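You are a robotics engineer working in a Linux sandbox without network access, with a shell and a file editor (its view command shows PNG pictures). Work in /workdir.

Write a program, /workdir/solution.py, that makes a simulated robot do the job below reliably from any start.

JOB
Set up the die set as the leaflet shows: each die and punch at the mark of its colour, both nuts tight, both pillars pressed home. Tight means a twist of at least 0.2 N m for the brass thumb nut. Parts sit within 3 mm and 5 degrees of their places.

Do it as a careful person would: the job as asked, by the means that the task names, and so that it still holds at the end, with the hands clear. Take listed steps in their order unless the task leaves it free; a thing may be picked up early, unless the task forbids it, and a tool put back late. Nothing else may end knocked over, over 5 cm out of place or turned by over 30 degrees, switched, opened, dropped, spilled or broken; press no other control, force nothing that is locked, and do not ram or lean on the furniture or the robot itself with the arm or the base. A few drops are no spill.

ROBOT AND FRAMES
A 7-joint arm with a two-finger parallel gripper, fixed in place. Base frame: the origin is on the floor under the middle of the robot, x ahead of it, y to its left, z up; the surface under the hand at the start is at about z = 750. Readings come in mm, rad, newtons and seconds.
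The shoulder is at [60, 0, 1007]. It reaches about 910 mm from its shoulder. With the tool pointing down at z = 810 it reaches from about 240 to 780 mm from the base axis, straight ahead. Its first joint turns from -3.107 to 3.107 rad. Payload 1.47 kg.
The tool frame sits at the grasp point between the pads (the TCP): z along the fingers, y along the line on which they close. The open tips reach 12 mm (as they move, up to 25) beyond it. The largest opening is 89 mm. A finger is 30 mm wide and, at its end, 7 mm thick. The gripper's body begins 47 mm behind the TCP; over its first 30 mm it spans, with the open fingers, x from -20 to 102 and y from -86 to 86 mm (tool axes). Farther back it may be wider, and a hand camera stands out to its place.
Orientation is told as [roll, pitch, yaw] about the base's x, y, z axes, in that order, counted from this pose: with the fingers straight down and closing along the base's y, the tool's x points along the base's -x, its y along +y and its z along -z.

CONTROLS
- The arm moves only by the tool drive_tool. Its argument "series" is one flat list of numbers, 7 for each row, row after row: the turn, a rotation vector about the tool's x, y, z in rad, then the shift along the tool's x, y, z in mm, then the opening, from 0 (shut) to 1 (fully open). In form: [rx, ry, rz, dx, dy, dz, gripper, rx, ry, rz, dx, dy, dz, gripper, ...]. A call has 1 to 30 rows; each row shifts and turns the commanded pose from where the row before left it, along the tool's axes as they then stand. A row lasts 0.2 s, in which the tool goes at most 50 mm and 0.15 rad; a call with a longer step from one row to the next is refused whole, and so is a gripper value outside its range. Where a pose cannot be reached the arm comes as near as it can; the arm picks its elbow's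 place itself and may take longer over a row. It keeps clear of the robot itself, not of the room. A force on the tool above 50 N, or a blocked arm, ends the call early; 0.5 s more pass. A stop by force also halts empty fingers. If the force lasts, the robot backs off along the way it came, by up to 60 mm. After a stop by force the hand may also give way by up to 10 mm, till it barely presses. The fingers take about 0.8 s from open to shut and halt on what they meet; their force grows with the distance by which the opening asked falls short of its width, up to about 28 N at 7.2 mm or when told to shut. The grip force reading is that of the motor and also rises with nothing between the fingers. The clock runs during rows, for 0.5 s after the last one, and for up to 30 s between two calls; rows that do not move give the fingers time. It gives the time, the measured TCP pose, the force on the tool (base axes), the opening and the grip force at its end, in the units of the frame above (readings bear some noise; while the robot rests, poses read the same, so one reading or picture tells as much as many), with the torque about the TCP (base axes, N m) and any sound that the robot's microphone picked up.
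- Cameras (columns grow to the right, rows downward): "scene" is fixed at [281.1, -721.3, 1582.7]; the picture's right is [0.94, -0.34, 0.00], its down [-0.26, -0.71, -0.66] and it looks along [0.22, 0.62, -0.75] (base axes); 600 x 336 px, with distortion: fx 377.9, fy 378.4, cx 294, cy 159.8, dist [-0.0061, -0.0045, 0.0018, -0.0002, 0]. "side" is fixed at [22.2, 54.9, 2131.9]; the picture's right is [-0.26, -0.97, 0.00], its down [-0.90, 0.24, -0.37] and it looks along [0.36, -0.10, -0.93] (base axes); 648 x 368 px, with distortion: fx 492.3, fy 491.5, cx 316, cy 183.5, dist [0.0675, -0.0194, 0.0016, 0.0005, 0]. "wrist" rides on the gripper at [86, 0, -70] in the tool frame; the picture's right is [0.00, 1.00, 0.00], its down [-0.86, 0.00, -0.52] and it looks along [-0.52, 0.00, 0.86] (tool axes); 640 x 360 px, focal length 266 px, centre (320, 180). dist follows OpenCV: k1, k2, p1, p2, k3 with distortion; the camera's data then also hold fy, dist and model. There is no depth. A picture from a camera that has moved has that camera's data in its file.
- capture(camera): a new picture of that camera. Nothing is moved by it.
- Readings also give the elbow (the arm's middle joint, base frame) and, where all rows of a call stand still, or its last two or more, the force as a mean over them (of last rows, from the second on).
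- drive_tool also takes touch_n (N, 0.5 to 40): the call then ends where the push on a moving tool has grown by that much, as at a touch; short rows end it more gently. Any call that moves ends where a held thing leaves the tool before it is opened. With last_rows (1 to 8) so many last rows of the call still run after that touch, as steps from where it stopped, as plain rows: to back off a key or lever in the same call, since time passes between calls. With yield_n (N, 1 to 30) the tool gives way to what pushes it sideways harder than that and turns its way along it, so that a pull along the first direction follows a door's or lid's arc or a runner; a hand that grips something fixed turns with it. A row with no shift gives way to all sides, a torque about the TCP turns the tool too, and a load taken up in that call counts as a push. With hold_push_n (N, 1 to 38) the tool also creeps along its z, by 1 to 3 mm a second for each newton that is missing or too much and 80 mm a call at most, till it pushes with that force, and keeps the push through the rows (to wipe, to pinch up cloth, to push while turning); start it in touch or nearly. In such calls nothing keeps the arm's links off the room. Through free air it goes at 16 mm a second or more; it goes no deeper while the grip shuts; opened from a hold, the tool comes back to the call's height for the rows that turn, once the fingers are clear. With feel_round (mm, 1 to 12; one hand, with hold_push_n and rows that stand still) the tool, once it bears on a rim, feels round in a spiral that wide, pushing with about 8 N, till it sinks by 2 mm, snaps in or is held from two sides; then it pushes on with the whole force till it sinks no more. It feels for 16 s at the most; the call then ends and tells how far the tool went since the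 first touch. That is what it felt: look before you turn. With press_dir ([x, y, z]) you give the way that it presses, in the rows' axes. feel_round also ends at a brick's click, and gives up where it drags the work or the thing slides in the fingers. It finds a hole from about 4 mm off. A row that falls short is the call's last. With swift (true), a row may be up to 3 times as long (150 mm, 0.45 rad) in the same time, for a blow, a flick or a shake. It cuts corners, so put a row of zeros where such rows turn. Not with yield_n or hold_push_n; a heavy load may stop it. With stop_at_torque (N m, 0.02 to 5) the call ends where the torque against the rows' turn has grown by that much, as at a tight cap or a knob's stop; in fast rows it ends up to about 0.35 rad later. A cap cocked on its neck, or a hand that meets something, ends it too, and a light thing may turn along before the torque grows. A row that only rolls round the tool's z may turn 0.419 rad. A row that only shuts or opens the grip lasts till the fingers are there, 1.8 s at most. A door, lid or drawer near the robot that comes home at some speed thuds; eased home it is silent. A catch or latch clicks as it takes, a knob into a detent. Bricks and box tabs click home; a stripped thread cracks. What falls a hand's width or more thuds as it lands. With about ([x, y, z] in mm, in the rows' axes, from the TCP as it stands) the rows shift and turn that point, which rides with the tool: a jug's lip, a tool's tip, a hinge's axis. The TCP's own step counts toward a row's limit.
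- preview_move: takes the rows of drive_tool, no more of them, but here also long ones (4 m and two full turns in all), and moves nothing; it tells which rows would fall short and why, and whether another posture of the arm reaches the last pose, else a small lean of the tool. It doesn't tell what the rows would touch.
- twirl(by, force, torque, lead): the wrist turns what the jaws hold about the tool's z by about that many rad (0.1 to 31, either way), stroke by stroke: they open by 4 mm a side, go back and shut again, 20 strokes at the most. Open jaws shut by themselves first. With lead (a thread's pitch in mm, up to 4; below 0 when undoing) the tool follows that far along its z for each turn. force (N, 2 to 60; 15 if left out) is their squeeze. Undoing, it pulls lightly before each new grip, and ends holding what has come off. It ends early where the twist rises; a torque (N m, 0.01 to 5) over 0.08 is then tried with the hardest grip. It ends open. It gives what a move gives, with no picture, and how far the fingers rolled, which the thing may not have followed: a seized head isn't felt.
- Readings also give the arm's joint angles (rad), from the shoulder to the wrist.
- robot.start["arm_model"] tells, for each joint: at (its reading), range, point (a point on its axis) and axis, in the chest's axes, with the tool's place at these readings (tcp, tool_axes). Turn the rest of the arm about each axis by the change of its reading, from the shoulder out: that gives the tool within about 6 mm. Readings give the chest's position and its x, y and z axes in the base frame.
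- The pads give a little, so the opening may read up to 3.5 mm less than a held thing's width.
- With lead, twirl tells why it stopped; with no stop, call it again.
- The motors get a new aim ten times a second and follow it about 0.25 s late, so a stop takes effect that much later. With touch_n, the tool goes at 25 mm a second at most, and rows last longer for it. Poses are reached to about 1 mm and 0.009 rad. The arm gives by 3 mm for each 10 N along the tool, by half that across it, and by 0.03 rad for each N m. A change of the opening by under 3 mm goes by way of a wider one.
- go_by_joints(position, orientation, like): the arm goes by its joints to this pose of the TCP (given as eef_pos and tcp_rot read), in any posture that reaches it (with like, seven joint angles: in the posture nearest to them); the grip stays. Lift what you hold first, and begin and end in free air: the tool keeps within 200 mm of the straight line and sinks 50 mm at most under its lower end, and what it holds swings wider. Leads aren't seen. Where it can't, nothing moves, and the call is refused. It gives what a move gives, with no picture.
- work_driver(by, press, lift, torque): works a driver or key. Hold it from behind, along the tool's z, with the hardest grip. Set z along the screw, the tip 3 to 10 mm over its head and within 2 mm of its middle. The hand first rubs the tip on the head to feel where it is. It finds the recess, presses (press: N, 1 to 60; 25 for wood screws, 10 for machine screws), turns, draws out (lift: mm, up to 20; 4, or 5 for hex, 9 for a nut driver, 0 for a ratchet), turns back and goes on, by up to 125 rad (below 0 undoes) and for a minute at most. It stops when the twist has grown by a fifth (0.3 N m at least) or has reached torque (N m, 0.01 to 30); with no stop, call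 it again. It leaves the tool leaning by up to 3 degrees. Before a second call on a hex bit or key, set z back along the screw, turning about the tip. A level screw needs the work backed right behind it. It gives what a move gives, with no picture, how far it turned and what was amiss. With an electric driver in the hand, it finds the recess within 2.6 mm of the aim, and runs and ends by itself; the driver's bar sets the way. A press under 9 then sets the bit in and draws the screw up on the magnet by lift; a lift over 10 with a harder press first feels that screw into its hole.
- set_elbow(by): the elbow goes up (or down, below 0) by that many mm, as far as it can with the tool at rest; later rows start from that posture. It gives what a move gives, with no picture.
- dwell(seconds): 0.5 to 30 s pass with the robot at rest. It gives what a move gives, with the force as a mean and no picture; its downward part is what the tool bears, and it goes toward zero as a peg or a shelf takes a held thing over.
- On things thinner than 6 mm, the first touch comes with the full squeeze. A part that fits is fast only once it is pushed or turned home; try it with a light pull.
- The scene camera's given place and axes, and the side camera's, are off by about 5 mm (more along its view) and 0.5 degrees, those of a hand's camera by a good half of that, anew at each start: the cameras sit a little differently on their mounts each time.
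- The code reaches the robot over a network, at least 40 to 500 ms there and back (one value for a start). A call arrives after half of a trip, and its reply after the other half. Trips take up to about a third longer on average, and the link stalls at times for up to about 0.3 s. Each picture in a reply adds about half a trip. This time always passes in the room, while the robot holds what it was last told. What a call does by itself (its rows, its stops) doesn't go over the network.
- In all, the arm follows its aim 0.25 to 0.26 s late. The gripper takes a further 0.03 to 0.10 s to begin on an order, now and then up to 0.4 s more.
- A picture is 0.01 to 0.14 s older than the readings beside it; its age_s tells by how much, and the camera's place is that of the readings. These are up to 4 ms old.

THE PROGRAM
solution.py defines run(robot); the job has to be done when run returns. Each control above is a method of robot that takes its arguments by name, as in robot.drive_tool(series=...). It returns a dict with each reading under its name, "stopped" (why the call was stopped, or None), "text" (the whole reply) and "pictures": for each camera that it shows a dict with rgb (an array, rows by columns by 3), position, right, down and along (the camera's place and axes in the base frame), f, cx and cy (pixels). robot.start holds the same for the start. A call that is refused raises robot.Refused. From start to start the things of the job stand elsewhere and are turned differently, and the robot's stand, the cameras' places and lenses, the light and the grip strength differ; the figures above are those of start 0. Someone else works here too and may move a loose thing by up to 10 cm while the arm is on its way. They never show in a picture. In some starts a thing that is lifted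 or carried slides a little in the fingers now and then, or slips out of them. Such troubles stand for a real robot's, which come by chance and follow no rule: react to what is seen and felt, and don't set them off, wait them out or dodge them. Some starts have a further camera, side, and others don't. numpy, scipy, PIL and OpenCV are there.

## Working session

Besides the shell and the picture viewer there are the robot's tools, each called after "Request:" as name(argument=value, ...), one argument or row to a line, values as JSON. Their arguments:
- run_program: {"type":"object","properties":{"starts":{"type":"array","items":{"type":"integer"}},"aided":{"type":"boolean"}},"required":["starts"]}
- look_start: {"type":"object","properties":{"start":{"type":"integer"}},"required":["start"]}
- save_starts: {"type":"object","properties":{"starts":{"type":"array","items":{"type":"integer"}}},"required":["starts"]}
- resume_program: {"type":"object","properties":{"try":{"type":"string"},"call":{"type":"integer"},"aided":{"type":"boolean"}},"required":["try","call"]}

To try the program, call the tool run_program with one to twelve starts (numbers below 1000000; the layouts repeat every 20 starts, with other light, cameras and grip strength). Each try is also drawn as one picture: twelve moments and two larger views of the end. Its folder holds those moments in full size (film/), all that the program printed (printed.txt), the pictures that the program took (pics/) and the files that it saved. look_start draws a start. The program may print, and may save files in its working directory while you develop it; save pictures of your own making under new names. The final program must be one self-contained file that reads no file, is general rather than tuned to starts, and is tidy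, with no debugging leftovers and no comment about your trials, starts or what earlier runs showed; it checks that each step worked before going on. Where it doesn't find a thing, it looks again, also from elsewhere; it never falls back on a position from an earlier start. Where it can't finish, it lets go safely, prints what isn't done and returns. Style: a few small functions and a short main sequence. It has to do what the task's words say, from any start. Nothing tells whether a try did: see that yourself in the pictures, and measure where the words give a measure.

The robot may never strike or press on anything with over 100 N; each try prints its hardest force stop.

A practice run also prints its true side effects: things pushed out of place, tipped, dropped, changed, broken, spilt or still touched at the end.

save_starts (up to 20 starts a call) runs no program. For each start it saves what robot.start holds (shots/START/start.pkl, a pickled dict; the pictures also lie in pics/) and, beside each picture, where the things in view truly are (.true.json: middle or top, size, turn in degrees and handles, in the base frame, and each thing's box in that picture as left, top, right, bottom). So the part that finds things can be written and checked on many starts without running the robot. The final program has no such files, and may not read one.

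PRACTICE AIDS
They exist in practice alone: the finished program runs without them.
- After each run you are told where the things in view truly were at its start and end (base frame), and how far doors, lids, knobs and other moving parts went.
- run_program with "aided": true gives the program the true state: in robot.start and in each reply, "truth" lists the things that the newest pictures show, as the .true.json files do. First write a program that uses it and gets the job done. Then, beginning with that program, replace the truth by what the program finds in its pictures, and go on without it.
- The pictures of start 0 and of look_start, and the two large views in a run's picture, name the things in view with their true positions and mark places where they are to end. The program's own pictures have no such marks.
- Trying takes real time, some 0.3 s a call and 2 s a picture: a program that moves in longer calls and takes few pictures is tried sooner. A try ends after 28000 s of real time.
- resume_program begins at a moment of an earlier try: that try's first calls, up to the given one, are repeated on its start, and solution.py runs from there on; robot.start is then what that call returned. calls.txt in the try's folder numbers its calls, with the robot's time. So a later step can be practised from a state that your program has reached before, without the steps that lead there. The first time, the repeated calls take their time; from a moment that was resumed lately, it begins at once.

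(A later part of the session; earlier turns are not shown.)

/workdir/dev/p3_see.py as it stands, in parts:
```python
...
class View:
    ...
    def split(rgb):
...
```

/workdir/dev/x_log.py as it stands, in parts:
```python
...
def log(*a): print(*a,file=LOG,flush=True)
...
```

Request:
run_program(
  starts=[42,47,50,51,53,54,56,57],
  aided=true,
)

```text
start 42: the program ran to its end; ended at 2082 s after 955 calls; force stops 0; side effects: none; picture: runs/018_start42/film.png
truly, at the start (base frame, mm): red die middle [475.0, 277.0, 777.0], turned 166.0 degrees; stripper sleeve middle [675.0, 425.0, 762.0], turned -78.0 degrees; red punch middle [697.0, 260.0, 788.0], turned -90.0 degrees; yellow die middle [442.0, 150.0, 765.0], turned -163.0 degrees; stripper sleeve middle [743.0, 213.0, 774.0], turned -44.0 degrees; yellow punch middle [578.0, 419.0, 776.0], turned 93.0 degrees; green die middle [481.0, 378.0, 777.0], turned -146.0 degrees; stripper sleeve middle [473.0, 316.0, 774.0], turned -94.0 degrees; green punch middle [697.0, 205.0, 788.0], turned -90.0 degrees; blue die middle [527.0, 260.0, 777.0], turned -90.0 degrees; stripper sleeve middle [781.0, 411.0, 762.0], turned -123.0 degrees; blue punch middle [697.0, 315.0, 788.0], turned -90.0 degrees; guide plate middle [524.0, -277.0, 778.0], turned -90.0 degrees; spacer ring middle [767.0, -225.0, 759.0], turned 37.0 degrees; spacer ring middle [446.0, -167.0, 759.0], turned 8.0 degrees; striker plate middle [524.0, 5.0, 791.0], turned -90.0 degrees
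truly, at the end (base frame, mm): red die middle [662.0, 59.0, 783.0], turned 41.0 degrees; stripper sleeve middle [662.0, -49.0, 828.0], turned 123.0 degrees; red punch middle [697.0, 260.0, 788.0], turned -90.0 degrees; yellow die middle [662.0, 22.0, 783.0], turned 119.0 degrees; stripper sleeve middle [661.0, 23.0, 828.0], turned 29.0 degrees; yellow punch middle [578.0, 419.0, 776.0], turned 93.0 degrees; green die middle [662.0, -13.0, 783.0], turned 139.0 degrees; stripper sleeve middle [661.0, -13.0, 828.0], turned -163.0 degrees; green punch middle [697.0, 205.0, 788.0], turned -90.0 degrees; blue die middle [662.0, -49.0, 783.0], turned -175.0 degrees; stripper sleeve middle [662.0, 59.0, 828.0], turned 131.0 degrees; blue punch middle [697.0, 315.0, 788.0], turned -90.0 degrees; guide plate middle [662.0, 5.0, 812.0], turned -90.0 degrees; spacer ring middle [662.0, -84.0, 795.0], turned -38.0 degrees; spacer ring middle [662.0, 93.0, 795.0], turned -60.0 degrees; striker plate middle [524.0, 5.0, 791.0], turned -90.0 degrees
nut: stopped in row 16: the held thing left the tool; the commanded pose is now the measured one
red punch: the fingers met something
red punch: the fingers met something
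red punch: the fingers met something
yellow punch: the fingers met something
yellow punch: the fingers met something
Stopped: the arm fell short. Not done: red punch, yellow punch, green punch, blue punch, striker plate

start 47: the program ran to its end; ended at 2449 s after 1175 calls; force stops 0; side effects: none; picture: runs/018_start47/film.png
truly, at the start (base frame, mm): red die middle [527.0, 315.0, 777.0], turned -90.0 degrees; stripper sleeve middle [429.0, 211.0, 762.0], turned -80.0 degrees; red punch middle [697.0, 260.0, 788.0], turned -90.0 degrees; yellow die middle [498.0, 218.0, 777.0], turned -110.0 degrees; stripper sleeve middle [683.0, 422.0, 760.0], turned -177.0 degrees; yellow punch middle [775.0, 408.0, 759.0], turned -57.0 degrees; green die middle [544.0, 432.0, 763.0], turned -180.0 degrees; stripper sleeve middle [447.0, 62.0, 762.0], turned -113.0 degrees; green punch middle [691.0, 181.0, 788.0], turned -11.0 degrees; blue die middle [433.0, 279.0, 762.0], turned 90.0 degrees; stripper sleeve middle [645.0, 385.0, 774.0], turned -7.0 degrees; blue punch middle [753.0, 323.0, 788.0], turned -150.0 degrees; guide plate middle [524.0, -277.0, 778.0], turned -90.0 degrees; spacer ring middle [737.0, -231.0, 771.0], turned -88.0 degrees; spacer ring middle [575.0, -276.0, 771.0], turned 116.0 degrees; striker plate middle [431.0, -42.0, 781.0], turned 20.0 degrees
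truly, at the end (base frame, mm): red die middle [662.0, 59.0, 783.0], turned -150.0 degrees; stripper sleeve middle [429.0, 211.0, 762.0], turned -80.0 degrees; red punch middle [697.0, 260.0, 788.0], turned -90.0 degrees; yellow die middle [662.0, 23.0, 783.0], turned 158.0 degrees; stripper sleeve middle [683.0, 422.0, 760.0], turned -177.0 degrees; yellow punch middle [775.0, 408.0, 759.0], turned -57.0 degrees; green die middle [662.0, -13.0, 783.0], turned -13.0 degrees; stripper sleeve middle [447.0, 62.0, 762.0], turned -113.0 degrees; green punch middle [691.0, 181.0, 788.0], turned -11.0 degrees; blue die middle [662.0, -49.0, 783.0], turned 65.0 degrees; stripper sleeve middle [645.0, 385.0, 774.0], turned -7.0 degrees; blue punch middle [753.0, 323.0, 788.0], turned -150.0 degrees; guide plate middle [662.0, 5.0, 812.0], turned -90.0 degrees; spacer ring middle [662.0, -84.0, 795.0], turned 147.0 degrees; spacer ring middle [662.0, 93.0, 795.0], turned -158.0 degrees; striker plate middle [430.0, -42.0, 780.0], turned 20.0 degrees
blue die: the fingers met something
blue die: the fingers met something
blue die: the fingers met something
yellow die: the grip missed
pillar: it has moved
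pillar: it has moved
pillar: stopped in row 7: the held thing left the tool; the commanded pose is now the measured one
pillar: it met something on the way down
pillar: it has moved
Stopped: too many tries. Not done: pillar, sleeve, sleeve, sleeve, sleeve, red punch, yellow punch, green punch, blue punch, striker plate

start 50: the program ran to its end; ended at 2647 s after 1329 calls; force stops 0; side effects: none; picture: runs/018_start50/film.png
truly, at the start (base frame, mm): red die middle [527.0, 265.0, 777.0], turned -90.0 degrees; stripper sleeve middle [782.0, 245.0, 762.0], turned -46.0 degrees; red punch middle [734.0, 242.0, 771.0], turned -170.0 degrees; yellow die middle [474.0, 184.0, 777.0], turned -36.0 degrees; stripper sleeve middle [438.0, 364.0, 762.0], turned -66.0 degrees; yellow punch middle [655.0, 327.0, 788.0], turned -49.0 degrees; green die middle [435.0, 310.0, 765.0], turned 52.0 degrees; stripper sleeve middle [539.0, 344.0, 774.0], turned -79.0 degrees; green punch middle [652.0, 143.0, 788.0], turned 174.0 degrees; blue die middle [446.0, 260.0, 763.0], turned -92.0 degrees; stripper sleeve middle [607.0, 381.0, 760.0], turned -4.0 degrees; blue punch middle [647.0, 278.0, 788.0], turned -1.0 degrees; guide plate middle [524.0, -327.0, 778.0], turned -90.0 degrees; spacer ring middle [746.0, -288.0, 771.0], turned -12.0 degrees; spacer ring middle [432.0, -335.0, 759.0], turned 88.0 degrees; striker plate middle [425.0, 3.0, 780.0], turned -42.0 degrees
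truly, at the end (base frame, mm): red die middle [662.0, 9.0, 783.0], turned -148.0 degrees; stripper sleeve middle [662.0, -27.0, 828.0], turned 19.0 degrees; red punch middle [662.0, 9.0, 827.0], turned 178.0 degrees; yellow die middle [663.0, -27.0, 783.0], turned -115.0 degrees; stripper sleeve middle [662.0, -63.0, 828.0], turned 3.0 degrees; yellow punch middle [662.0, -27.0, 827.0], turned -127.0 degrees; green die middle [662.0, -64.0, 783.0], turned -29.0 degrees; stripper sleeve middle [663.0, 9.0, 828.0], turned -160.0 degrees; green punch middle [662.0, -63.0, 827.0], turned 129.0 degrees; blue die middle [662.0, -99.0, 783.0], turned 4.0 degrees; stripper sleeve middle [662.0, -99.0, 828.0], turned 114.0 degrees; blue punch middle [662.0, -99.0, 827.0], turned 65.0 degrees; guide plate middle [663.0, -45.0, 812.0], turned -90.0 degrees; spacer ring middle [662.0, -134.0, 795.0], turned -22.0 degrees; spacer ring middle [662.0, 42.0, 795.0], turned -178.0 degrees; striker plate middle [424.0, 3.0, 780.0], turned -42.0 degrees
spacer: the fingers met something
spacer: the fingers met something
spacer: the fingers met something
spacer: the fingers met something
spacer: the fingers met something
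spacer: the fingers met something
spacer: the fingers met something
spacer: the fingers met something
spacer: the fingers met something
spacer: the fingers met something
spacer: the fingers met something
spacer: the arm fell short
striker plate: the fingers met something
striker plate: the fingers met something
Stopped: the arm fell short. Not done: striker plate

start 51: the program ran to its end; ended at 1946 s after 964 calls; force stops 0; side effects: none; picture: runs/018_start51/film.png
truly, at the start (base frame, mm): red die middle [648.0, 194.0, 777.0], turned 77.0 degrees; stripper sleeve middle [577.0, 254.0, 774.0], turned -46.0 degrees; red punch middle [728.0, 123.0, 771.0], turned -171.0 degrees; yellow die middle [435.0, 71.0, 762.0], turned 88.0 degrees; stripper sleeve middle [468.0, 14.0, 774.0], turned 55.0 degrees; yellow punch middle [687.0, 328.0, 776.0], turned -61.0 degrees; green die middle [510.0, 258.0, 777.0], turned 116.0 degrees; stripper sleeve middle [469.0, -77.0, 774.0], turned -126.0 degrees; green punch middle [735.0, 50.0, 788.0], turned -88.0 degrees; blue die middle [547.0, 95.0, 777.0], turned 93.0 degrees; stripper sleeve middle [573.0, 324.0, 762.0], turned -145.0 degrees; blue punch middle [697.0, 215.0, 788.0], turned -90.0 degrees; guide plate middle [524.0, -377.0, 778.0], turned -90.0 degrees; spacer ring middle [739.0, -149.0, 771.0], turned -147.0 degrees; spacer ring middle [584.0, -249.0, 771.0], turned -87.0 degrees; striker plate middle [524.0, -95.0, 791.0], turned -90.0 degrees
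truly, at the end (base frame, mm): red die middle [662.0, -41.0, 783.0], turned -3.0 degrees; stripper sleeve middle [662.0, -77.0, 828.0], turned -122.0 degrees; red punch middle [662.0, -40.0, 827.0], turned -21.0 degrees; yellow die middle [662.0, -77.0, 783.0], turned -53.0 degrees; stripper sleeve middle [661.0, -41.0, 828.0], turned 148.0 degrees; yellow punch middle [662.0, -77.0, 827.0], turned -176.0 degrees; green die middle [662.0, -113.0, 783.0], turned 39.0 degrees; stripper sleeve middle [662.0, -113.0, 828.0], turned 165.0 degrees; green punch middle [662.0, -113.0, 827.0], turned -166.0 degrees; blue die middle [662.0, -148.0, 783.0], turned 12.0 degrees; stripper sleeve middle [661.0, -149.0, 828.0], turned -158.0 degrees; blue punch middle [662.0, -149.0, 827.0], turned -85.0 degrees; guide plate middle [662.0, -94.0, 812.0], turned -90.0 degrees; spacer ring middle [663.0, -183.0, 795.0], turned 135.0 degrees; spacer ring middle [662.0, -6.0, 795.0], turned 177.0 degrees; striker plate middle [662.0, -95.0, 875.0], turned 90.0 degrees
yellow die: the fingers met something
nut: the grip missed
The die set is put together.

start 53: the program ran to its end; ended at 3217 s after 1401 calls; force stops 0; side effects: none; picture: runs/018_start53/film.png
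truly, at the start (base frame, mm): red die middle [527.0, 265.0, 777.0], turned -90.0 degrees; stripper sleeve middle [450.0, 106.0, 762.0], turned 16.0 degrees; red punch middle [633.0, 206.0, 771.0], turned 104.0 degrees; yellow die middle [527.0, 155.0, 777.0], turned -90.0 degrees; stripper sleeve middle [441.0, -21.0, 762.0], turned 142.0 degrees; yellow punch middle [556.0, 314.0, 788.0], turned 12.0 degrees; green die middle [486.0, 297.0, 777.0], turned 85.0 degrees; stripper sleeve middle [671.0, 377.0, 762.0], turned 23.0 degrees; green punch middle [697.0, 155.0, 788.0], turned -90.0 degrees; blue die middle [424.0, 247.0, 765.0], turned 156.0 degrees; stripper sleeve middle [486.0, 378.0, 762.0], turned -100.0 degrees; blue punch middle [697.0, 265.0, 788.0], turned -90.0 degrees; guide plate middle [524.0, -327.0, 778.0], turned -90.0 degrees; spacer ring middle [750.0, -299.0, 771.0], turned -137.0 degrees; spacer ring middle [470.0, -302.0, 771.0], turned 167.0 degrees; striker plate middle [524.0, -45.0, 791.0], turned -90.0 degrees
truly, at the end (base frame, mm): red die middle [659.0, 9.0, 783.0], turned -149.0 degrees; stripper sleeve middle [450.0, 106.0, 762.0], turned 16.0 degrees; red punch middle [632.0, 207.0, 771.0], turned 104.0 degrees; yellow die middle [659.0, -27.0, 783.0], turned -169.0 degrees; stripper sleeve middle [441.0, -21.0, 762.0], turned 142.0 degrees; yellow punch middle [555.0, 315.0, 788.0], turned 11.0 degrees; green die middle [659.0, -63.0, 783.0], turned 8.0 degrees; stripper sleeve middle [671.0, 377.0, 762.0], turned 23.0 degrees; green punch middle [695.0, 155.0, 788.0], turned -90.0 degrees; blue die middle [659.0, -99.0, 783.0], turned 73.0 degrees; stripper sleeve middle [486.0, 378.0, 762.0], turned -100.0 degrees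; blue punch middle [696.0, 265.0, 788.0], turned -90.0 degrees; guide plate middle [659.0, -44.0, 812.0], turned -90.0 degrees; spacer ring middle [660.0, 43.0, 795.0], turned 38.0 degrees; spacer ring middle [659.0, -132.0, 795.0], turned 81.0 degrees; striker plate middle [521.0, -44.0, 791.0], turned -90.0 degrees
blue die: the grip missed
spacer: the arm fell short
spacer: it is not to be found
spacer: it is not to be found
pillar: it has moved
pillar: it has moved
pillar: it has moved
pillar: it has moved
pillar: there is no room to grip it
pillar: the arm fell short
pillar: the arm fell short
pillar: there is no room to grip it
pillar: it has moved
pillar: there is no room to grip it
pillar: it has moved
Stopped: too many tries. Not done: pillar, sleeve, sleeve, sleeve, sleeve, red punch, yellow punch, green punch, blue punch, striker plate

start 54: the program ran to its end; ended at 2460 s after 1091 calls; force stops 0; side effects: none; picture: runs/018_start54/film.png
truly, at the start (base frame, mm): red die middle [515.0, 325.0, 777.0], turned -105.0 degrees; stripper sleeve middle [426.0, 125.0, 762.0], turned -107.0 degrees; red punch middle [737.0, 250.0, 771.0], turned -169.0 degrees; yellow die middle [433.0, 205.0, 763.0], turned 90.0 degrees; stripper sleeve middle [752.0, 371.0, 774.0], turned -43.0 degrees; yellow punch middle [590.0, 416.0, 776.0], turned 31.0 degrees; green die middle [523.0, 390.0, 777.0], turned -65.0 degrees; stripper sleeve middle [450.0, 301.0, 760.0], turned -90.0 degrees; green punch middle [738.0, 191.0, 788.0], turned 21.0 degrees; blue die middle [553.0, 271.0, 777.0], turned -138.0 degrees; stripper sleeve middle [427.0, 286.0, 762.0], turned -174.0 degrees; blue punch middle [669.0, 309.0, 788.0], turned -63.0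 degrees; guide plate middle [524.0, -277.0, 778.0], turned -90.0 degrees; spacer ring middle [441.0, -115.0, 759.0], turned -93.0 degrees; spacer ring middle [654.0, -267.0, 771.0], turned 81.0 degrees; striker plate middle [444.0, -11.0, 781.0], turned -12.0 degrees
truly, at the end (base frame, mm): red die middle [662.0, 59.0, 783.0], turned 140.0 degrees; stripper sleeve middle [662.0, -13.0, 828.0], turned 170.0 degrees; red punch middle [662.0, 59.0, 827.0], turned -153.0 degrees; yellow die middle [662.0, 23.0, 783.0], turned 53.0 degrees; stripper sleeve middle [662.0, 59.0, 828.0], turned 4.0 degrees; yellow punch middle [662.0, 23.0, 827.0], turned -39.0 degrees; green die middle [662.0, -13.0, 783.0], turned -143.0 degrees; stripper sleeve middle [662.0, -49.0, 828.0], turned 1.0 degrees; green punch middle [662.0, -13.0, 827.0], turned -54.0 degrees; blue die middle [662.0, -50.0, 783.0], turned -64.0 degrees; stripper sleeve middle [662.0, 23.0, 828.0], turned 128.0 degrees; blue punch middle [662.0, -49.0, 827.0], turned 4.0 degrees; guide plate middle [662.0, 5.0, 812.0], turned -90.0 degrees; spacer ring middle [662.0, 93.0, 795.0], turned -148.0 degrees; spacer ring middle [661.0, -83.0, 795.0], turned -14.0 degrees; striker plate middle [662.0, 5.0, 875.0], turned -90.0 degrees
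red die: stopped in row 16: the held thing left the tool; the commanded pose is now the measured one
spacer: stopped in row 5: the held thing left the tool; the commanded pose is now the measured one
guide plate: stopped in row 5: the held thing left the tool; the commanded pose is now the measured one
The die set is put together.

start 56: the program ran to its end; ended at 2143 s after 981 calls; force stops 0; side effects: none; picture: runs/018_start56/film.png
truly, at the start (base frame, mm): red die middle [527.0, 265.0, 777.0], turned -90.0 degrees; stripper sleeve middle [476.0, -38.0, 774.0], turned -102.0 degrees; red punch middle [697.0, 210.0, 788.0], turned -90.0 degrees; yellow die middle [430.0, 162.0, 765.0], turned 24.0 degrees; stripper sleeve middle [775.0, 334.0, 762.0], turned 152.0 degrees; yellow punch middle [620.0, 331.0, 788.0], turned 41.0 degrees; green die middle [450.0, 283.0, 765.0], turned -156.0 degrees; stripper sleeve middle [575.0, 134.0, 774.0], turned -88.0 degrees; green punch middle [675.0, 132.0, 788.0], turned -61.0 degrees; blue die middle [552.0, 212.0, 777.0], turned 90.0 degrees; stripper sleeve middle [667.0, 379.0, 760.0], turned 4.0 degrees; blue punch middle [697.0, 265.0, 788.0], turned -90.0 degrees; guide plate middle [524.0, -327.0, 778.0], turned -90.0 degrees; spacer ring middle [773.0, -307.0, 759.0], turned -168.0 degrees; spacer ring middle [659.0, -275.0, 771.0], turned 5.0 degrees; striker plate middle [524.0, -45.0, 791.0], turned -90.0 degrees
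truly, at the end (base frame, mm): red die middle [662.0, 9.0, 783.0], turned -152.0 degrees; stripper sleeve middle [662.0, -64.0, 828.0], turned -176.0 degrees; red punch middle [662.0, 9.0, 827.0], turned -90.0 degrees; yellow die middle [662.0, -27.0, 783.0], turned -58.0 degrees; stripper sleeve middle [662.0, -28.0, 828.0], turned 64.0 degrees; yellow punch middle [662.0, -28.0, 827.0], turned -36.0 degrees; green die middle [662.0, -63.0, 783.0], turned 126.0 degrees; stripper sleeve middle [662.0, 9.0, 828.0], turned -175.0 degrees; green punch middle [662.0, -64.0, 827.0], turned -179.0 degrees; blue die middle [662.0, -99.0, 783.0], turned 9.0 degrees; stripper sleeve middle [661.0, -99.0, 828.0], turned 43.0 degrees; blue punch middle [662.0, -99.0, 827.0], turned 167.0 degrees; guide plate middle [662.0, -45.0, 812.0], turned -90.0 degrees; spacer ring middle [661.0, 43.0, 795.0], turned 57.0 degrees; spacer ring middle [662.0, -133.0, 795.0], turned -57.0 degrees; striker plate middle [662.0, -44.0, 875.0], turned -90.0 degrees
The die set is put together.

start 57: the program ran to its end; ended at 2871 s after 1390 calls; force stops 0; side effects: none; picture: runs/018_start57/film.png
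truly, at the start (base frame, mm): red die middle [570.0, 367.0, 777.0], turned -179.0 degrees; stripper sleeve middle [440.0, 205.0, 762.0], turned -175.0 degrees; red punch middle [735.0, 323.0, 771.0], turned 17.0 degrees; yellow die middle [558.0, 243.0, 777.0], turned 110.0 degrees; stripper sleeve middle [483.0, 265.0, 774.0], turned 24.0 degrees; yellow punch middle [744.0, 488.0, 776.0], turned -165.0 degrees; green die middle [498.0, 449.0, 777.0], turned 100.0 degrees; stripper sleeve middle [611.0, 447.0, 774.0], turned -49.0 degrees; green punch middle [725.0, 233.0, 788.0], turned 110.0 degrees; blue die middle [527.0, 310.0, 777.0], turned -90.0 degrees; stripper sleeve middle [440.0, 411.0, 762.0], turned 56.0 degrees; blue punch middle [770.0, 386.0, 776.0], turned -128.0 degrees; guide plate middle [524.0, -227.0, 778.0], turned -90.0 degrees; spacer ring middle [772.0, -160.0, 759.0], turned 90.0 degrees; spacer ring middle [444.0, -165.0, 759.0], turned -135.0 degrees; striker plate middle [444.0, 59.0, 781.0], turned -5.0 degrees
truly, at the end (base frame, mm): red die middle [662.0, 109.0, 783.0], turned 122.0 degrees; stripper sleeve middle [662.0, 0.0, 828.0], turned 113.0 degrees; red punch middle [662.0, 109.0, 827.0], turned -81.0 degrees; yellow die middle [662.0, 73.0, 783.0], turned -52.0 degrees; stripper sleeve middle [662.0, 37.0, 828.0], turned 93.0 degrees; yellow punch middle [662.0, 73.0, 827.0], turned 91.0 degrees; green die middle [662.0, 37.0, 783.0], turned -1.0 degrees; stripper sleeve middle [662.0, 73.0, 828.0], turned -50.0 degrees; green punch middle [663.0, 37.0, 827.0], turned 172.0 degrees; blue die middle [662.0, 1.0, 783.0], turned -170.0 degrees; stripper sleeve middle [662.0, 109.0, 828.0], turned 143.0 degrees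; blue punch middle [662.0, 1.0, 827.0], turned -85.0 degrees; guide plate middle [662.0, 55.0, 812.0], turned -90.0 degrees; spacer ring middle [662.0, -34.0, 795.0], turned -121.0 degrees; striker plate middle [662.0, 55.0, 875.0], turned -90.0 degrees; brass thumb nut middle [662.0, -33.0, 823.0], turned -82.0 degrees
yellow die: stopped in row 12: the held thing left the tool; the commanded pose is now the measured one
green die: the arm fell short
spacer: stopped in row 1: the held thing left the tool; the commanded pose is now the measured one
nut: the fingers met something
nut: the fingers met something
pillar: it has moved
pillar: it has moved
sleeve: stopped in row 17: the held thing left the tool; the commanded pose is now the measured one
The die set is put together.
```

```bash
cd /workdir
cat > tmp/tr.sh <<'E'
#!/bin/bash
# tr.sh run pattern before after
grep -B${3:-4} -A${4:-1} -E "TROUBLE.*$2" runs/$1/log.txt | sed -e 's/ cpu[0-9]* wall[0-9]*//; s/stopped in row \([0-9]*\): the force on the tool changed.*/touch@\1/; s/stopped in row 10: it sank.*; /sank /; s/  */ /g' | cut -c1-170
E
chmod +x tmp/tr.sh; tmp/tr.sh 018_start42 punch | head -32; tail -5 runs/018_start42/all.txt | cut -c1-250; echo ==== 47; tmp/tr.sh 018_start47 die | head -30
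```

```text
[1833s p204] red punch inspect [ 35.1 255. 12. ] tilt 0 true[-0.1 0.1 -0.5] 0
 plan 0.5 w 23.4 pitch 5.0 lean 5.0 5.0 to [ 0. 54. 51.] 1.0
 before grip 0.91 [-0.2 -0.2 0. ]
 at take 1841.7 [ 2.5 -2.1 -3. ] F [ 0.2 0. -0.7] gap 30.7 
TROUBLE red punch the fingers met something
 trouble 1841.7 [ 35.9 252.4 75.8] F [ 0.2 0. -0.7] gap 30.7 
--
[1857s p208] red punch inspect [ 35. 255. 12.] tilt 0 true[-0.1 0.1 -0.5] 0
 plan 0.5 w 23.4 pitch 5.0 lean 5.0 5.0 to [ 0. 54. 51.] 1.0
 before grip 0.91 [-0.1 0.1 0. ]
 at take 1865.6 [ 2.2 -2.4 -2. ] F [0.1 0.1 0.6] gap 30.2 
TROUBLE red punch the fingers met something
 trouble 1865.6 [ 35.6 251.9 76.8] F [0.1 0.1 0.6] gap 30.2 
--
[1957s p228] red punch inspect [ 35. 254.9 12. ] tilt 0 true[-0. 0.2 -0.5] 0
 plan 0.5 w 23.4 pitch 5.0 lean 5.0 5.0 to [ 0. 54. 51.] 1.0
 before grip 0.91 [ 0.1 -0.2 0. ]
 at take 1965.7 [ 2.2 -0.7 -3.6] F [ 0.9 -0.3 0.4] gap 30.3 
TROUBLE red punch the fingers met something
 trouble 1965.7 [ 35.6 253.4 75.2] F [ 0.9 -0.3 0.4] gap 30.3 
--
[1981s p232] yellow punch inspect [-84.1 414. 0. ] tilt 0 true[-0. 0.1 -0.5] 0
 plan 0.4 w 23.4 pitch 0.0 lean 0.0 0.0 to [ 0. 18. 51.] 1.0
 before grip 0.9 [0.1 0.1 0. ]
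 at take 1990.4 [ 2.8 0. -3.4] F [-1.1 0.2 -0.5] gap 30.4 
TROUBLE yellow punch the fingers met something
 trouble 1990.4 [-81.4 414. 63.4] F [-1.1 0.2 -0.5] gap 30.4 
--
[2006s p236] yellow punch inspect [-84.1 413.8 0. ] tilt 0 true[-0.1 0.2 -0.5] 0
 plan 0.4 w 23.4 pitch 0.0 lean 0.0 0.0 to [ 0. 18. 51.] 1.0
 before grip 0.9 [ 0.1 -0. 0. ]
 at take 2015.4 [ 4.5 -1.7 -4.3] F [-0.6 0.2 0.7] gap 30.6 
2074.3 at [-268.4 -267.7  207.2] aim [-261.1 -273.1  212. ] F [0.8 0.  0.6] T [-0.02, 0.01, -0.03] gap 10.3 q [-0.  -0.2 -0.6  2.3 -0.2  1.   0.1]  
2075.7 at [-268.4 -267.7  207.2] aim [-261.1 -273.1  212. ] F [-0.4  0.3 -0.9] T [-0.01, 0.0, 0.0] gap 10.3 q [-0.  -0.2 -0.6  2.3 -0.2  1.   0.1]  
2079.7 at [-113.7   -5.   284.5] aim [-268.4 -267.7  207.2] F [-0.4 -0.8  0.1] T [0.02, 0.0, 0.0] gap 10.3 q [ 0.3 -0.2 -0.3  2.2 -0.1  0.8  0.1]  
2080.6 at [-116.    -1.7  284.4] aim [-116.2   -0.5  284.5] F [ 0.4 -0.3  0.4] T [0.02, 0.05, -0.01] gap 10.3 q [ 0.3 -0.2 -0.3  2.2 -0.1  0.8  0.1]  
2082.1 at [-116.8   -0.9  284.5] aim [-116.2   -0.5  284.5] F [-0.7 -0.4  0.1] T [0.03, 0.01, 0.0] gap 10.3 q [ 0.3 -0.2 -0.3  2.2 -0.1  0.8  0.1]  
==== 47
[361s p51] blue die inspect [-213.7 274.2 12.6] tilt 90 true[-0.1 0.4 -1.1] 90
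 plan 8.5 w 24.8 pitch 65.0 lean 27.0 65.0 to [-250. 330. 0.] 1.0
 before grip 0.85 [-0.2 0.3 0. ]
 at take 378.1 [0.6 2.4 3.2] F [-0.7 0.1 0.8] gap 31.9 
TROUBLE blue die the fingers met something
 trouble 378.1 [-242.4 279.9 38.9] F [-0.7 0.1 0.8] gap 31.9 
--
[398s p55] blue die inspect [-213.9 274.3 12.6] tilt 90 true[ 0.1 0.3 -1.1] 90
 plan 8.5 w 24.8 pitch 65.0 lean 27.0 65.0 to [-250. 330. 0.] 1.0
 before grip 0.86 [-0.4 -0.2 0. ]
 at take 414.7 [1.1 3. 2.5] F [-0.2 0.3 0.9] gap 32.0 
TROUBLE blue die the fingers met something
 trouble 414.7 [-242.1 280.5 38.2] F [-0.2 0.3 0.9] gap 32.0 
--
[508s p75] blue die inspect [-213.9 274.2 11.5] tilt 90 true[0.1 0.3 0. ] 90
 plan 9.0 w 24.8 pitch 65.0 lean 27.0 65.0 to [-250. 330. 0.] 1.0
 before grip 0.85 [ 1.3 -0.3 0. ]
 at take 524.6 [0.7 3.9 1.1] F [-0.7 -0.2 -1.1] gap 31.9 
TROUBLE blue die the fingers met something
 trouble 524.6 [-242.4 281.7 35.7] F [-0.7 -0.2 -1.1] gap 31.9 
--
[602s p88] yellow die inspect [-163.9 213. 12. ] tilt 0 true[ 0.1 0.2 -0.5] 0
 plan 0.8 w 24.8 pitch 0.0 lean 0.0 0.0 to [ 0. 18. 18.] 1.0
 before grip 0.88 [0.2 0.2 0. ]
 at take 610.8 [-0.5 0.8 -0.8] F [-0.6 -0.5 0.2] gap 32.2 
TROUBLE yellow die the grip missed
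 trouble 613.8 [-164.4 213.8 57.1] F [-0. 0.1 -0.1] gap 32.2 
```

```bash
cd /workdir && cat > tmp/al.py <<'E'
import re,sys,numpy as np
np.set_printoptions(precision=1,suppress=True)
def load(r):
    L=[]
    for l in open(f'/workdir/runs/{r}/all.txt'):
        m=re.match(r'(\S+) at \[(.*?)\] aim \[(.*?)\] F \[(.*?)\] T \[(.*?)\] gap (\S+) q \[(.*?)\](.*)',l)
        if m: L.append([float(m[1])]+[np.array(m[i].replace(',',' ').split(),float) for i in (2,3,4,5,6,7)]+[m[8].strip()])
    return L
def short(s):
    s=re.sub(r'stopped in row (\d+): the force on the tool changed.*got',r'touch@\1',s); return s[:110]
if __name__=='__main__':
    L=load(sys.argv[1]); t0,t1=map(float,sys.argv[2:4])
    for a,b in zip(L,L[1:]):
        if t0<=a[0]<=t1: print(a[0],a[1].round().astype(int),'e',a[1]-b[2],'F',a[3].round().astype(int),a[5][0],a[6],short(a[7]))
E
python3 - <<'E'
import sys; sys.path.insert(0,'/workdir/tmp')
from al import *
for r in (42,47,50,51,53,54,56,57):
    L=load(f'018_start{r}'); E=np.array([(a[0],*(a[1]-b[2])) for a,b in zip(L,L[1:]) if not a[7]])
    print(r,[round(float(np.median(np.linalg.norm(E[(E[:,0]//100)==k,1:],axis=1))),1) if ((E[:,0]//100)==k).any() else 0 for k in range(int(E[-1,0]//100)+1)])
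E
python3 tmp/al.py 018_start47 362 380 | sed 's/  */ /g';python3 tmp/al.py 018_start47 608 615 | sed 's/  */ /g'
```

```text
42 [2.6, 1.5, 1.3, 1.2, 1.2, 1.7, 2.3, 1.2, 1.3, 2.6, 1.1, 1.2, 1.7, 1.0, 1.7, 1.8, 1.5, 2.3, 3.2, 4.8, 5.3]
47 [2.0, 2.1, 1.7, 2.5, 3.3, 2.5, 1.4, 1.9, 1.9, 1.6, 1.5, 1.2, 0.7, 1.6, 1.3, 1.3, 1.7, 1.5, 2.6, 1.6, 1.0, 1.1, 1.3, 2.3, 2.7]
50 [1.7, 2.9, 1.6, 1.9, 2.7, 3.1, 4.3, 5.4, 6.6, 7.1, 7.5, 1.6, 1.4, 1.5, 0.9, 1.7, 0.8, 1.5, 1.5, 1.2, 1.4, 1.4, 1.9, 1.5, 1.9, 3.9, 5.0]
51 [2.5, 1.5, 2.3, 1.0, 2.0, 3.0, 3.4, 1.0, 1.4, 1.1, 1.6, 1.5, 2.0, 0.9, 1.1, 1.2, 2.0, 1.2, 1.3, 1.1]
53 [1.3, 1.9, 1.8, 1.8, 2.3, 1.9, 1.1, 2.0, 1.9, 1.7, 2.3, 2.6, 2.3, 1.0, 0.9, 1.4, 1.5, 0.7, 1.2, 0.5, 1.0, 1.7, 0.9, 1.3, 1.1, 1.2, 0.7, 1.8, 1.2, 1.3, 1.3, 1.8, 2.0]
54 [0.9, 1.1, 0.9, 0.9, 0.9, 1.1, 1.0, 0.5, 0.7, 0.9, 1.1, 1.4, 0.6, 1.0, 0.8, 0.8, 0.9, 1.2, 1.4, 2.4, 0.7, 1.2, 0.6, 0.9, 1.0]
56 [1.6, 1.7, 1.8, 2.1, 2.5, 2.9, 1.6, 1.4, 1.0, 1.7, 1.0, 1.0, 1.7, 1.6, 1.7, 1.3, 1.3, 1.6, 1.4, 1.8, 1.3, 1.9]
57 [0.9, 0.9, 0.8, 0.6, 1.3, 0.6, 1.1, 0.8, 1.6, 3.2, 2.6, 1.6, 0.7, 0.6, 1.6, 0.9, 0.9, 0.8, 1.4, 1.0, 0.9, 1.1, 0.7, 0.7, 0.7, 1.2, 1.2, 0.7, 1.2]
371.5 [-242 280 127] e [1. 0.5 2.3] F [ 0 0 -1] 31.9 [ 0.5 -0. 0.3 2.4 -0.6 0.6 -1.7] 
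372.8 [-242 287 127] e [1. 1.9 2. ] F [0 0 0] 31.9 [ 0.5 0. 0.3 2.4 -0.7 0.7 -1.8] 
374.7 [-243 287 82] e [0.4 1.4 2. ] F [0 1 0] 31.9 [ 0.5 0.1 0.3 2.4 -0.9 0.6 -1.7] 
378.1 [-242 280 39] e [0.6 2.4 3.2] F [-1 0 1] 31.9 [ 0.5 0.2 0.3 2.4 -1. 0.5 -1.5] 
610.8 [-164 214 57] e [-0.5 0.8 -0.9] F [-1 0 0] 32.2 [ 0.6 0.3 -0.2 2.2 0.1 0.7 0.5] 
612.3 [-164 214 57] e [-0.5 0.8 -0.9] F [ 0 -1 0] 0.0 [ 0.6 0.3 -0.2 2.2 0.1 0.7 0.5] 
613.8 [-164 214 57] e [-0.5 0.8 -0.9] F [0 0 0] 32.2 [ 0.6 0.3 -0.2 2.2 0.1 0.7 0.5] 
```

```bash
cd /workdir && python3 - <<'E'
import sys; sys.path.insert(0,'/workdir/tmp')
from al import *
import cv2
im=np.full((900,1500,3),255,np.uint8)
for k,r in enumerate((50,54,42)):
    L=load(f'018_start{r}'); names={float(l.split()[1]):l.split()[3] for l in open(f'runs/018_start{r}/calls.txt') if l[0].isdigit() and 'capture' not in l}
    y0=150+300*k; cv2.line(im,(0,y0),(1500,y0),(0,0,0))
    for d in (-5,5): cv2.line(im,(0,y0+18*d),(1500,y0+18*d),(200,200,200))
    for i,(a,b) in enumerate(zip(L,L[1:])):
        x=int(i*1.5); n=names.get(a[0],'')
        if n=='go_by_joints': cv2.line(im,(x,y0-140),(x,y0+140),(150,150,150))
        if 'force on the tool changed' in a[7]: cv2.line(im,(x,y0+110),(x,y0+140),(0,160,255))
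        if n=='set_elbow': cv2.line(im,(x,y0-140),(x,y0-120),(255,0,255))
        if not a[7]:
            for e,c in zip(a[1]-b[2],((0,0,255),(0,160,0),(255,0,0))): cv2.circle(im,(x,int(y0-18*np.clip(e,-8,8))),1,c,-1)
cv2.imwrite('tmp/a.png',im)
E
```

```text
(no output)
```

View /workdir/tmp/a.png

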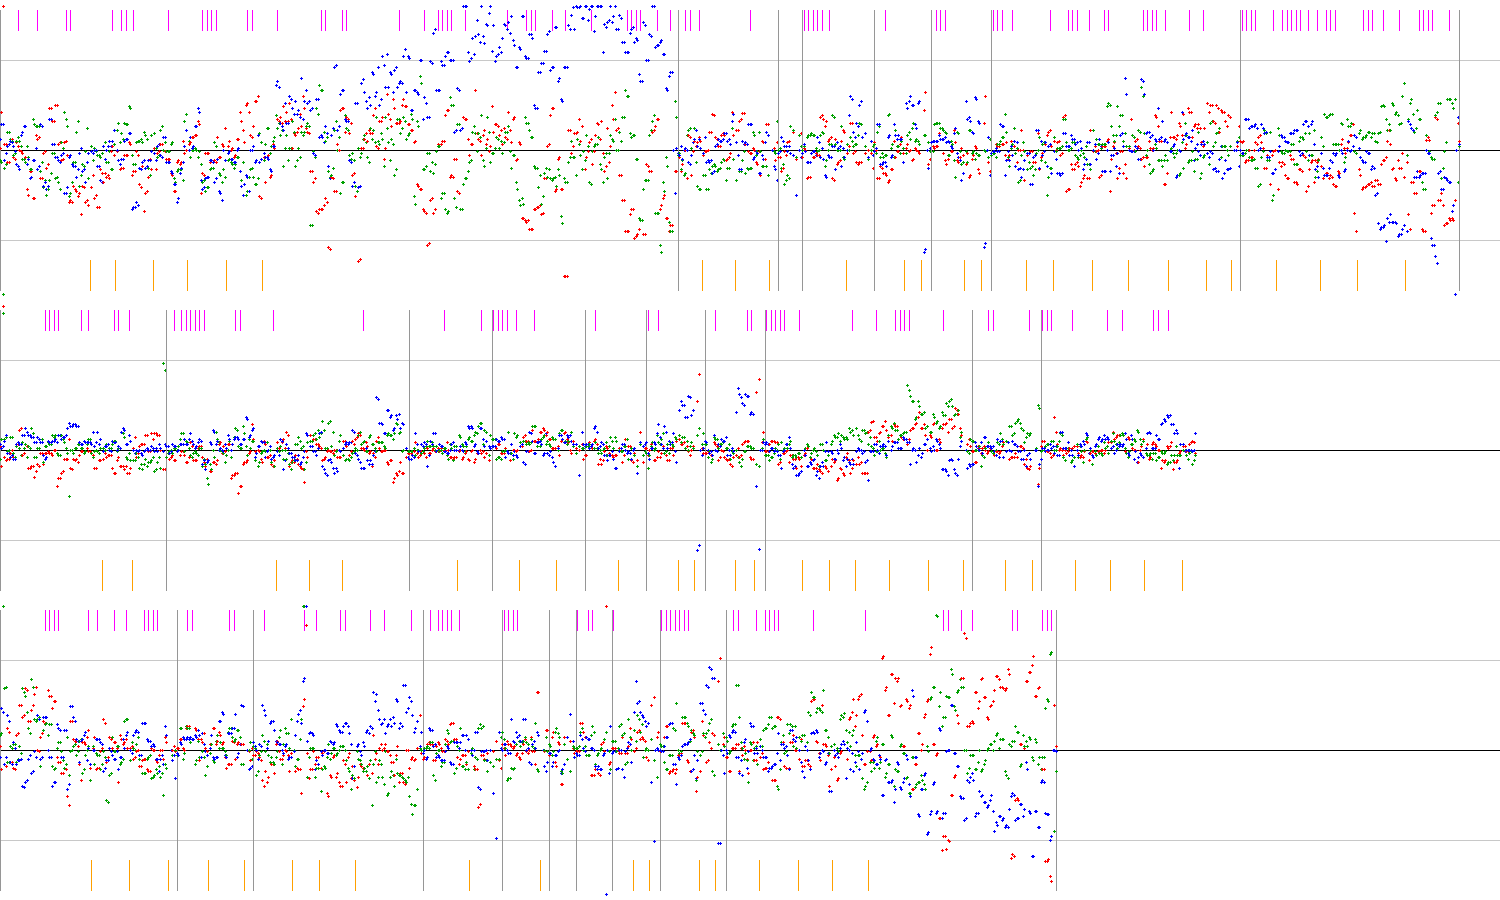

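```bash
cd /workdir && cat > tmp/lg.sh <<'E'
#!/bin/bash
# lg.sh run t0 t1
awk -v a=$2 -v b=$3 '/^\[/{t=substr($1,2)+0} t>=a&&t<=b' runs/$1/log.txt | sed -e 's/ cpu[0-9]* wall[0-9]*//; s/stopped in row \([0-9]*\): the force on the tool changed.*/touch@\1/; s/stopped in row 10: it sank.*; /sank /; s/the tool went since the first touch//; s/  */ /g' | grep -v '^ trouble' | cut -c1-150
E
chmod +x tmp/lg.sh; grep -n -A1 TROUBLE runs/018_start53/log.txt | grep trouble | cut -c1-50 | head -8;  tmp/lg.sh 018_start53 440 800 | head -50
```

```text
48-   trouble 401.8 [-240.   291.3   46.7] F [-0.1
71-   trouble 598.9 [-53.5 122.  139.8] F [ 0.2 -0
78-   trouble 835.5 [-175.    67.7  115.8] F [ 0.2
90-   trouble 1254.4 [-199.1 -338.5  134.1] F [ 0.
182-   trouble 2301.3 [  -0.4 -122.9  162.8] F [ 0
188-   trouble 2333.4 [   0.3 -123.3  151.5] F [ 0
194-   trouble 2454.3 [  -0.  -122.2  155. ] F [0.
209-   trouble 2541.5 [ 98.4 -61.7 119.5] F [-0.1 
[461s p61] blue die inspect [-281.4 370. 0. ] tilt 0 true[ 0.4 0.1 -0.3] 0
 plan 0.8 w 24.8 pitch 0.0 lean 0.0 0.0 to [ 0. -54. 18.] 1.0
 before grip 0.91 [0.5 0. 0. ]
 at take 471.8 [-2.6 -1.5 0.1] F [-0.4 -0.3 -0.3] gap 32.0 
 in hand p63 0.91 [ 0.5 0. -0.1] rot 0.4 gap 24.7 | tilt 0 true[ 0.3 0.2 -0.3] 0
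 in hand p64 0.91 [ 1.2 0. -0.9] rot -0.2 gap 24.7 | tilt 0 true[-0.5 -0.3 -0.4] 0
 down 490.8 [-0.3 0. 0.1] F [0.5 0.8 0.7] gap 24.7 touch@17
 round blue die 0.8
[512s p67] blue die inspect [ -0.5 -54.1 17.7] tilt 0 true[0.7 0.3 0.1] 0
 round spacer 0.7
[531s p70] spacer inspect [ 88. -253.8 12.2] tilt 0 true[ 0.3 0.1 -0.5] 0
 plan 4.7 w 20 pitch 50.0 lean 50.0 50.0 to [-0. 88. 36.] 1.0
 before grip 0.88 [0. 0.3 0. ]
 at take 548.0 [-1.9 0.1 0.3] F [-0.3 0.5 0.8] gap 26.8 
 in hand p72 0.88 [ 4.2 0. -3.8] rot 5.2 gap 19.9 | tilt 0 true[-0. -0.1 -0.5] 0
 in hand p73 0.79 [ 1.9 -0. -2.3] rot 1.1 gap 19.9 | tilt 0 true[ 0.6 0.1 -0.5] 0
 down 566.5 [-1. 0.2 29.6] F [ 2.4 -0.5 -0.7] gap 19.9 touch@17
 felt 589.3 [-0.7 -1.2 -0.4] F [8.6 9.4 1.5] gap 19.9 
TROUBLE spacer the arm fell short
 round spacer 0.13
 lumps dark []
 lumps dark []
 lumps dark [([-137.0, 123.0, 19.0], {'spacer': 0.31})]
 close [-137. 123. 19.] {'spacer': 0.27}
TROUBLE spacer it is not to be found
 lumps dark [([142.0, 149.0, 54.0], {'spacer': 0.32})]
 close [142. 149. 54.] {'spacer': 0.35}
 lumps dark [([-168.0, -219.0, 62.0], {'spacer': 0.31}), ([-147.0, 128.0, 29.0], {'spacer': 0.3})]
 close [-168. -219. 62.] {'spacer': 0.16}
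 close [-147. 128. 29.] {'spacer': 0.28}
 lumps dark []
 lumps dark [([141.0, 151.0, 56.0], {'spacer': 0.37}), ([-136.0, 124.0, 21.0], {'spacer': 0.32}), ([-136.0, -329.0, 37.0], {'spacer': 0.3})]
 close [141. 151. 56.] {'spacer': 0.4}
 close [-136. 124. 21.] {'spacer': 0.26}
 close [-136. -329. 37.] {'spacer': 0.27}
TROUBLE spacer it is not to be found
 round spacer 0.65
```

```bash
cd /workdir && python3 tmp/al.py 018_start53 560 612 | sed 's/  */ /g' | cut -c1-200; tmp/lg.sh 018_start53 1250 1330 | head; tmp/lg.sh 018_start53 2200 2460 | grep -v lumps | head -42; ls runs/018_start53/pics | sed -n '140,146p'
```

```text
561.3 [ -4 100 137] e [-2.4 0.1 0. ] F [ 0 -1 0] 19.9 [ 0.5 0.7 -0.2 1.5 -0.8 1.3 2.1] 
566.5 [ -3 100 97] e [-1. 0.1 -0.1] F [ 2 0 -1] 19.9 [ 0.5 0.7 -0.2 1.5 -0.8 1.2 2.2] touch@17
586.4 [-3 99 67] e [ -0.6 -1.2 -30.1] F [ 6 10 7] 19.9 [ 0.5 0.8 -0.2 1.5 -0.8 1.1 2.2] ['the tool went since the first touch: [0.1, -1.0, -0.8]']
589.3 [-3 99 67] e [0. 0. 0.] F [8 9 2] 19.9 [ 0.5 0.8 -0.2 1.5 -0.8 1.1 2.2] 
591.4 [-3 99 67] e [ 0.1 0.1 -0.1] F [0 0 0] 24.8 [ 0.5 0.8 -0.2 1.5 -0.8 1.1 2.2] 
593.7 [-6 91 94] e [-2.5 -7.8 -2.9] F [6 2 0] 26.0 [ 0.5 0.7 -0.3 1.6 -0.8 1.2 2.2] 
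598.9 [-54 122 140] e [0. 0. 0.] F [ 0 -1 0] 18.4 [ 0.3 0.3 -0. 2. -0.7 0.8 0.6] 
601.4 [-54 141 175] e [ 0.9 0.8 -0.3] F [-1 0 -1] 18.4 [ 0.3 0.2 0. 1.9 -0.7 0.9 0.6] 
603.4 [-49 133 142] e [ 1. 1.4 -0.6] F [1 0 0] 18.4 [ 0.3 0.3 0. 2. -0.7 0.8 0.6] 
604.6 [-50 132 143] e [-0.1 0. 0.6] F [0 0 0] 18.4 [ 0.3 0.3 -0. 2. -0.7 0.8 0.6] 
606.4 [-50 132 142] e [ 0. 0.2 -0.2] F [ 1 -1 1] 18.4 [ 0.3 0.3 -0. 2. -0.7 0.8 0.6] 
610.2 [-67 82 144] e [-0.4 -0.7 0.7] F [0 0 0] 18.4 [-0. 0.1 0.1 2.4 -0. 0.2 0. ] 
612.0 [-67 82 143] e [-0.2 -0.3 0.4] F [ 0 0 -1] 18.4 [-0. 0.1 0.1 2.4 -0. 0.2 0. ] 
[1274s p186] spacer inspect [-191.8 -256.9 12.2] tilt 0 true[ 0.1 0. -0.5] 0
 plan 0.2 w 20 pitch 0.0 lean 0.0 0.0 to [ 0. -88. 36.] 1.0
 before grip 0.92 [ 0.1 -0.4 0. ]
 at take 1285.1 [ 1.8 -0.1 -1. ] F [-0.1 0.4 -0.7] gap 27.6 
 in hand p188 0.89 [-0.6 0. 1. ] rot -0.5 gap 19.5 | tilt 0 true[ 0.1 -0. -0.5] 0
 in hand p189 0.94 [-1.5 0. 1.7] rot -0.7 gap 19.5 | tilt 0 true[-0.1 0.1 -0.5] 0
 down 1300.3 [ 1.4 -0.1 43.2] F [-0.7 -0.1 -0.8] gap 19.5 touch@12
 felt 1308.3 [0.5 0.5 0.3] F [-0.5 0.1 1.3] gap 19.5 
 round spacer 0.78
[2202s p255] pillar inspect [ 35.2 -314.9 8.7] tilt 0
 plan 0.8 w 14 pitch 15.0 lean 15.0 15.0 to [ 0. -122. 20.] 1.0
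 before grip 0.66 [0.3 0.4 0. ]
 at take 2211.8 [-0.4 0.1 -0.2] F [0.5 0.8 0.4] gap 20.7 
 in hand p257 0.75 [-3.3 -0. 1.5] rot 0.5 gap 14.1 | tilt 0
 in hand p258 0.70 [ 1.8 0. -3.7] rot -1.1 gap 14.1 | tilt 0
 down 2228.3 [-0.4 -0.1 4.1] F [-0.2 0.5 -4.5] gap 14.1 touch@15
 bar pillar 0.71
[2248s p261] pillar inspect [ -0.1 -122.4 24.3] tilt 0
 pressed True 2270.4 [ 1. -0.4 -0.9] F [-0. 0.3 5.1] gap 0.2 
 bar pillar 0.71
[2293s p264] pillar inspect [ -0.3 -122.5 12. ] tilt 0
 plan 0.4 w 14 pitch 0.0 lean 0.0 0.0 to [ 0. -122. 20.] 1.0
 before grip 0.83 [-3.6 -0.4 0. ]
TROUBLE pillar it has moved
 bar pillar 0.62
[2325s p268] pillar inspect [ -0.4 -122.4 0. ] tilt 0
 plan 0.4 w 14 pitch 0.0 lean 0.0 0.0 to [ 0. -122. 20.] 1.0
 before grip 0.58 [-0. 8. 0.]
TROUBLE pillar it has moved
 bar pillar 0.66
[2448s p288] pillar inspect [ 0.3 -122.3 3.3] tilt 0
 plan 0.4 w 14 pitch 0.0 lean 0.0 0.0 to [ 0. -122. 20.] 1.0
 before grip 0.8 [-4.9 -0.4 0. ]
TROUBLE pillar it has moved
 bar pillar 0.66
1155_wrist.png
1159_wrist.json
1159_wrist.png
1163_wrist.json
1163_wrist.png
1166_wrist.json
1166_wrist.png
```

```bash
cd /workdir && tmp/tr.sh 018_start47 pillar 5 0 | grep -v -E "^ (bar|round)" | head -40; tail -12 runs/018_start47/log.txt | cut -c1-120; echo == 57;  tmp/tr.sh 018_start57 "(green|nut)" 4 1; echo == 51; tmp/tr.sh 018_start51 "nut" 4 6
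```

```text
 pressed True 1755.1 [ 0.7 -0.2 -1.2] F [0. 0.3 4.6] gap 0.1 
[1774s p201] pillar inspect [ 0.2 -122.5 12. ] tilt 0
 plan 0.4 w 14 pitch 0.0 lean 0.0 0.0 to [ 0. -122. 20.] 1.0
 before grip 0.84 [-3.8 0.5 0. ]
TROUBLE pillar it has moved
 trouble 1780.8 [ -1.2 -122.6 162.3] F [ 0.2 -0.2 -0.1] gap 21.0 
[1799s p205] pillar inspect [ -0.3 -122.7 0. ] tilt 0
 plan 0.4 w 14 pitch 0.0 lean 0.0 0.0 to [ 0. -122. 20.] 1.0
 before grip 0.57 [0.3 8.1 0. ]
TROUBLE pillar it has moved
--
[1941s p231] pillar inspect [-36.7 -62.5 46.6] tilt 81
 roll [-12. 0.6 0. ] 1953.7 [ 1.9 8. 35. ] F [-1. -1. 1.9] gap 19.5 touch@4
 rolled 1959.0 [-9.1 8.5 37.3] F [-0.6 -0.6 1.3] gap 16.7 
TROUBLE pillar stopped in row 7: the held thing left the tool; the commanded pose is now the measured one
--
[2223s p255] pillar inspect [-58.4 -7.2 21.9] tilt 90
 plan 3.7 w 14 pitch 65.0 lean 25.0 65.0 to [ 0. -122. 20.] 1.0
 before grip 0.49 [4.1 0.8 0. ]
 at take 2240.6 [ 0.2 -0.7 -0.4] F [-0.4 0.2 -0.3] gap 21.0 
 in hand p257 0.83 [-0.9 0. 3.4] rot 3.0 gap 14.0 | tilt 90
TROUBLE pillar it met something on the way down
--
 down 2324.8 [-0.2 -0.3 7.8] F [-0.5 0.3 -5.1] gap 13.4 touch@14
[2349s p266] pillar inspect [ 1.2 -122. 11. ] tilt 1
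 plan 0.4 w 14 pitch 0.0 lean 1.0 0.0 to [ 0. -122. 20.] 1.0
 before grip 0.75 [-2.4 4.3 0. ]
TROUBLE pillar it has moved
  plan 3.8 w 14 pitch 65.0 lean 25.0 65.0 to [   0. -122.   20.] 1.0
  before grip 0.48 [3.7 1.1 0. ]
   at take 2306.8 [-0.1 -0.1 -1.5] F [0.3 0.8 0.5] gap 21.1  
  in hand p262 0.76 [-1.7 -0.   2.9] rot 3.3 gap 13.4 | tilt 90
  in hand p263 0.73 [-2.5 -0.   3.5] rot 4.7 gap 13.4 | tilt 0
   down 2324.8 [-0.2 -0.3  7.8] F [-0.5  0.3 -5.1] gap 13.4 stopped in row 14: the force on the tool changed by as much 
  bar pillar 0.61
[2349s p266 cpu187 wall2100] pillar inspect [   1.2 -122.    11. ] tilt 1
  plan 0.4 w 14 pitch 0.0 lean 1.0 0.0 to [   0. -122.   20.] 1.0
  before grip 0.75 [-2.4  4.3  0. ]
TROUBLE pillar it has moved
   trouble 2357.0 [   0.  -119.9  165. ] F [-0.6  0.5  0.1] gap 21.2  
== 57
 in hand p68 0.82 [-0.1 0. 0.5] rot 0.0 gap 24.5 | tilt 0 true[-0.3 -0.4 -0.4] 1
 in hand p69 0.86 [ 0.1 -0. 0.2] rot -0.9 gap 24.5 | tilt 0 true[ 0.4 0.6 -0.6] 1
 down 477.7 [ 0.1 -0.3 14.6] F [-0.2 -0.1 -1.6] gap 24.5 touch@12
 felt 498.5 [-0.6 -1.4 0.2] F [ 8.5 10.8 0.8] gap 24.5 
TROUBLE green die the arm fell short
 trouble 502.7 [ -5.6 -31.4 89.8] F [ 0.4 -0.6 0.3] gap 30.0 
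--
[906s p128] nut inspect [ 6.2 -405.3 5.7] tilt 48
 plan 3.0 w 25.4 pitch 50.0 lean 8.0 50.0 to [-0. 88. 73.5] 1.0
 before grip 0.94 [1. 0.4 0. ]
 at take 916.8 [ 3.8 0.7 -1.1] F [-0.7 -0.1 -0.4] gap 32.3 
TROUBLE nut the fingers met something
 trouble 916.8 [ 6.6 -419.5 32.2] F [-0.7 -0.1 -0.4] gap 32.3 
--
[935s p132] nut inspect [ 6.5 -405.4 5.8] tilt 48
 plan 3.0 w 25.4 pitch 50.0 lean 8.0 50.0 to [ 0. 88. 73.5] 1.0
 before grip 0.95 [0.3 0.5 0. ]
 at take 945.1 [ 3.3 -0.4 -1.9] F [ 0.2 -0.6 -0.5] gap 32.1 
TROUBLE nut the fingers met something
 trouble 945.1 [ 6.7 -420.8 29.6] F [ 0.2 -0.6 -0.5] gap 32.1 
== 51
[861s p113] nut inspect [ -76.1 -398.8 13.8] tilt 0
 plan 0.8 w 25.4 pitch 10.0 lean 10.0 10.0 to [ 0. -88. 73.5] 1.0
 before grip 0.96 [ 0.5 -0.4 0. ]
 at take 868.0 [ 0.1 -0.3 0.1] F [-0.3 -0.5 -0.1] gap 31.9 
TROUBLE nut the grip missed
 trouble 870.7 [ -78.6 -397. 42.1] F [-0. -0.1 -0. ] gap 32.2 
 round nut 0.12
 lumps yellow [([-18.0, -350.0, 23.0], {'nut': 0.68})]
 close [ -18. -350. 23.] {'nut': 0.63}
 round nut 0.91
[930s p127] nut inspect [ -17.5 -350. 13.9] tilt 0
```

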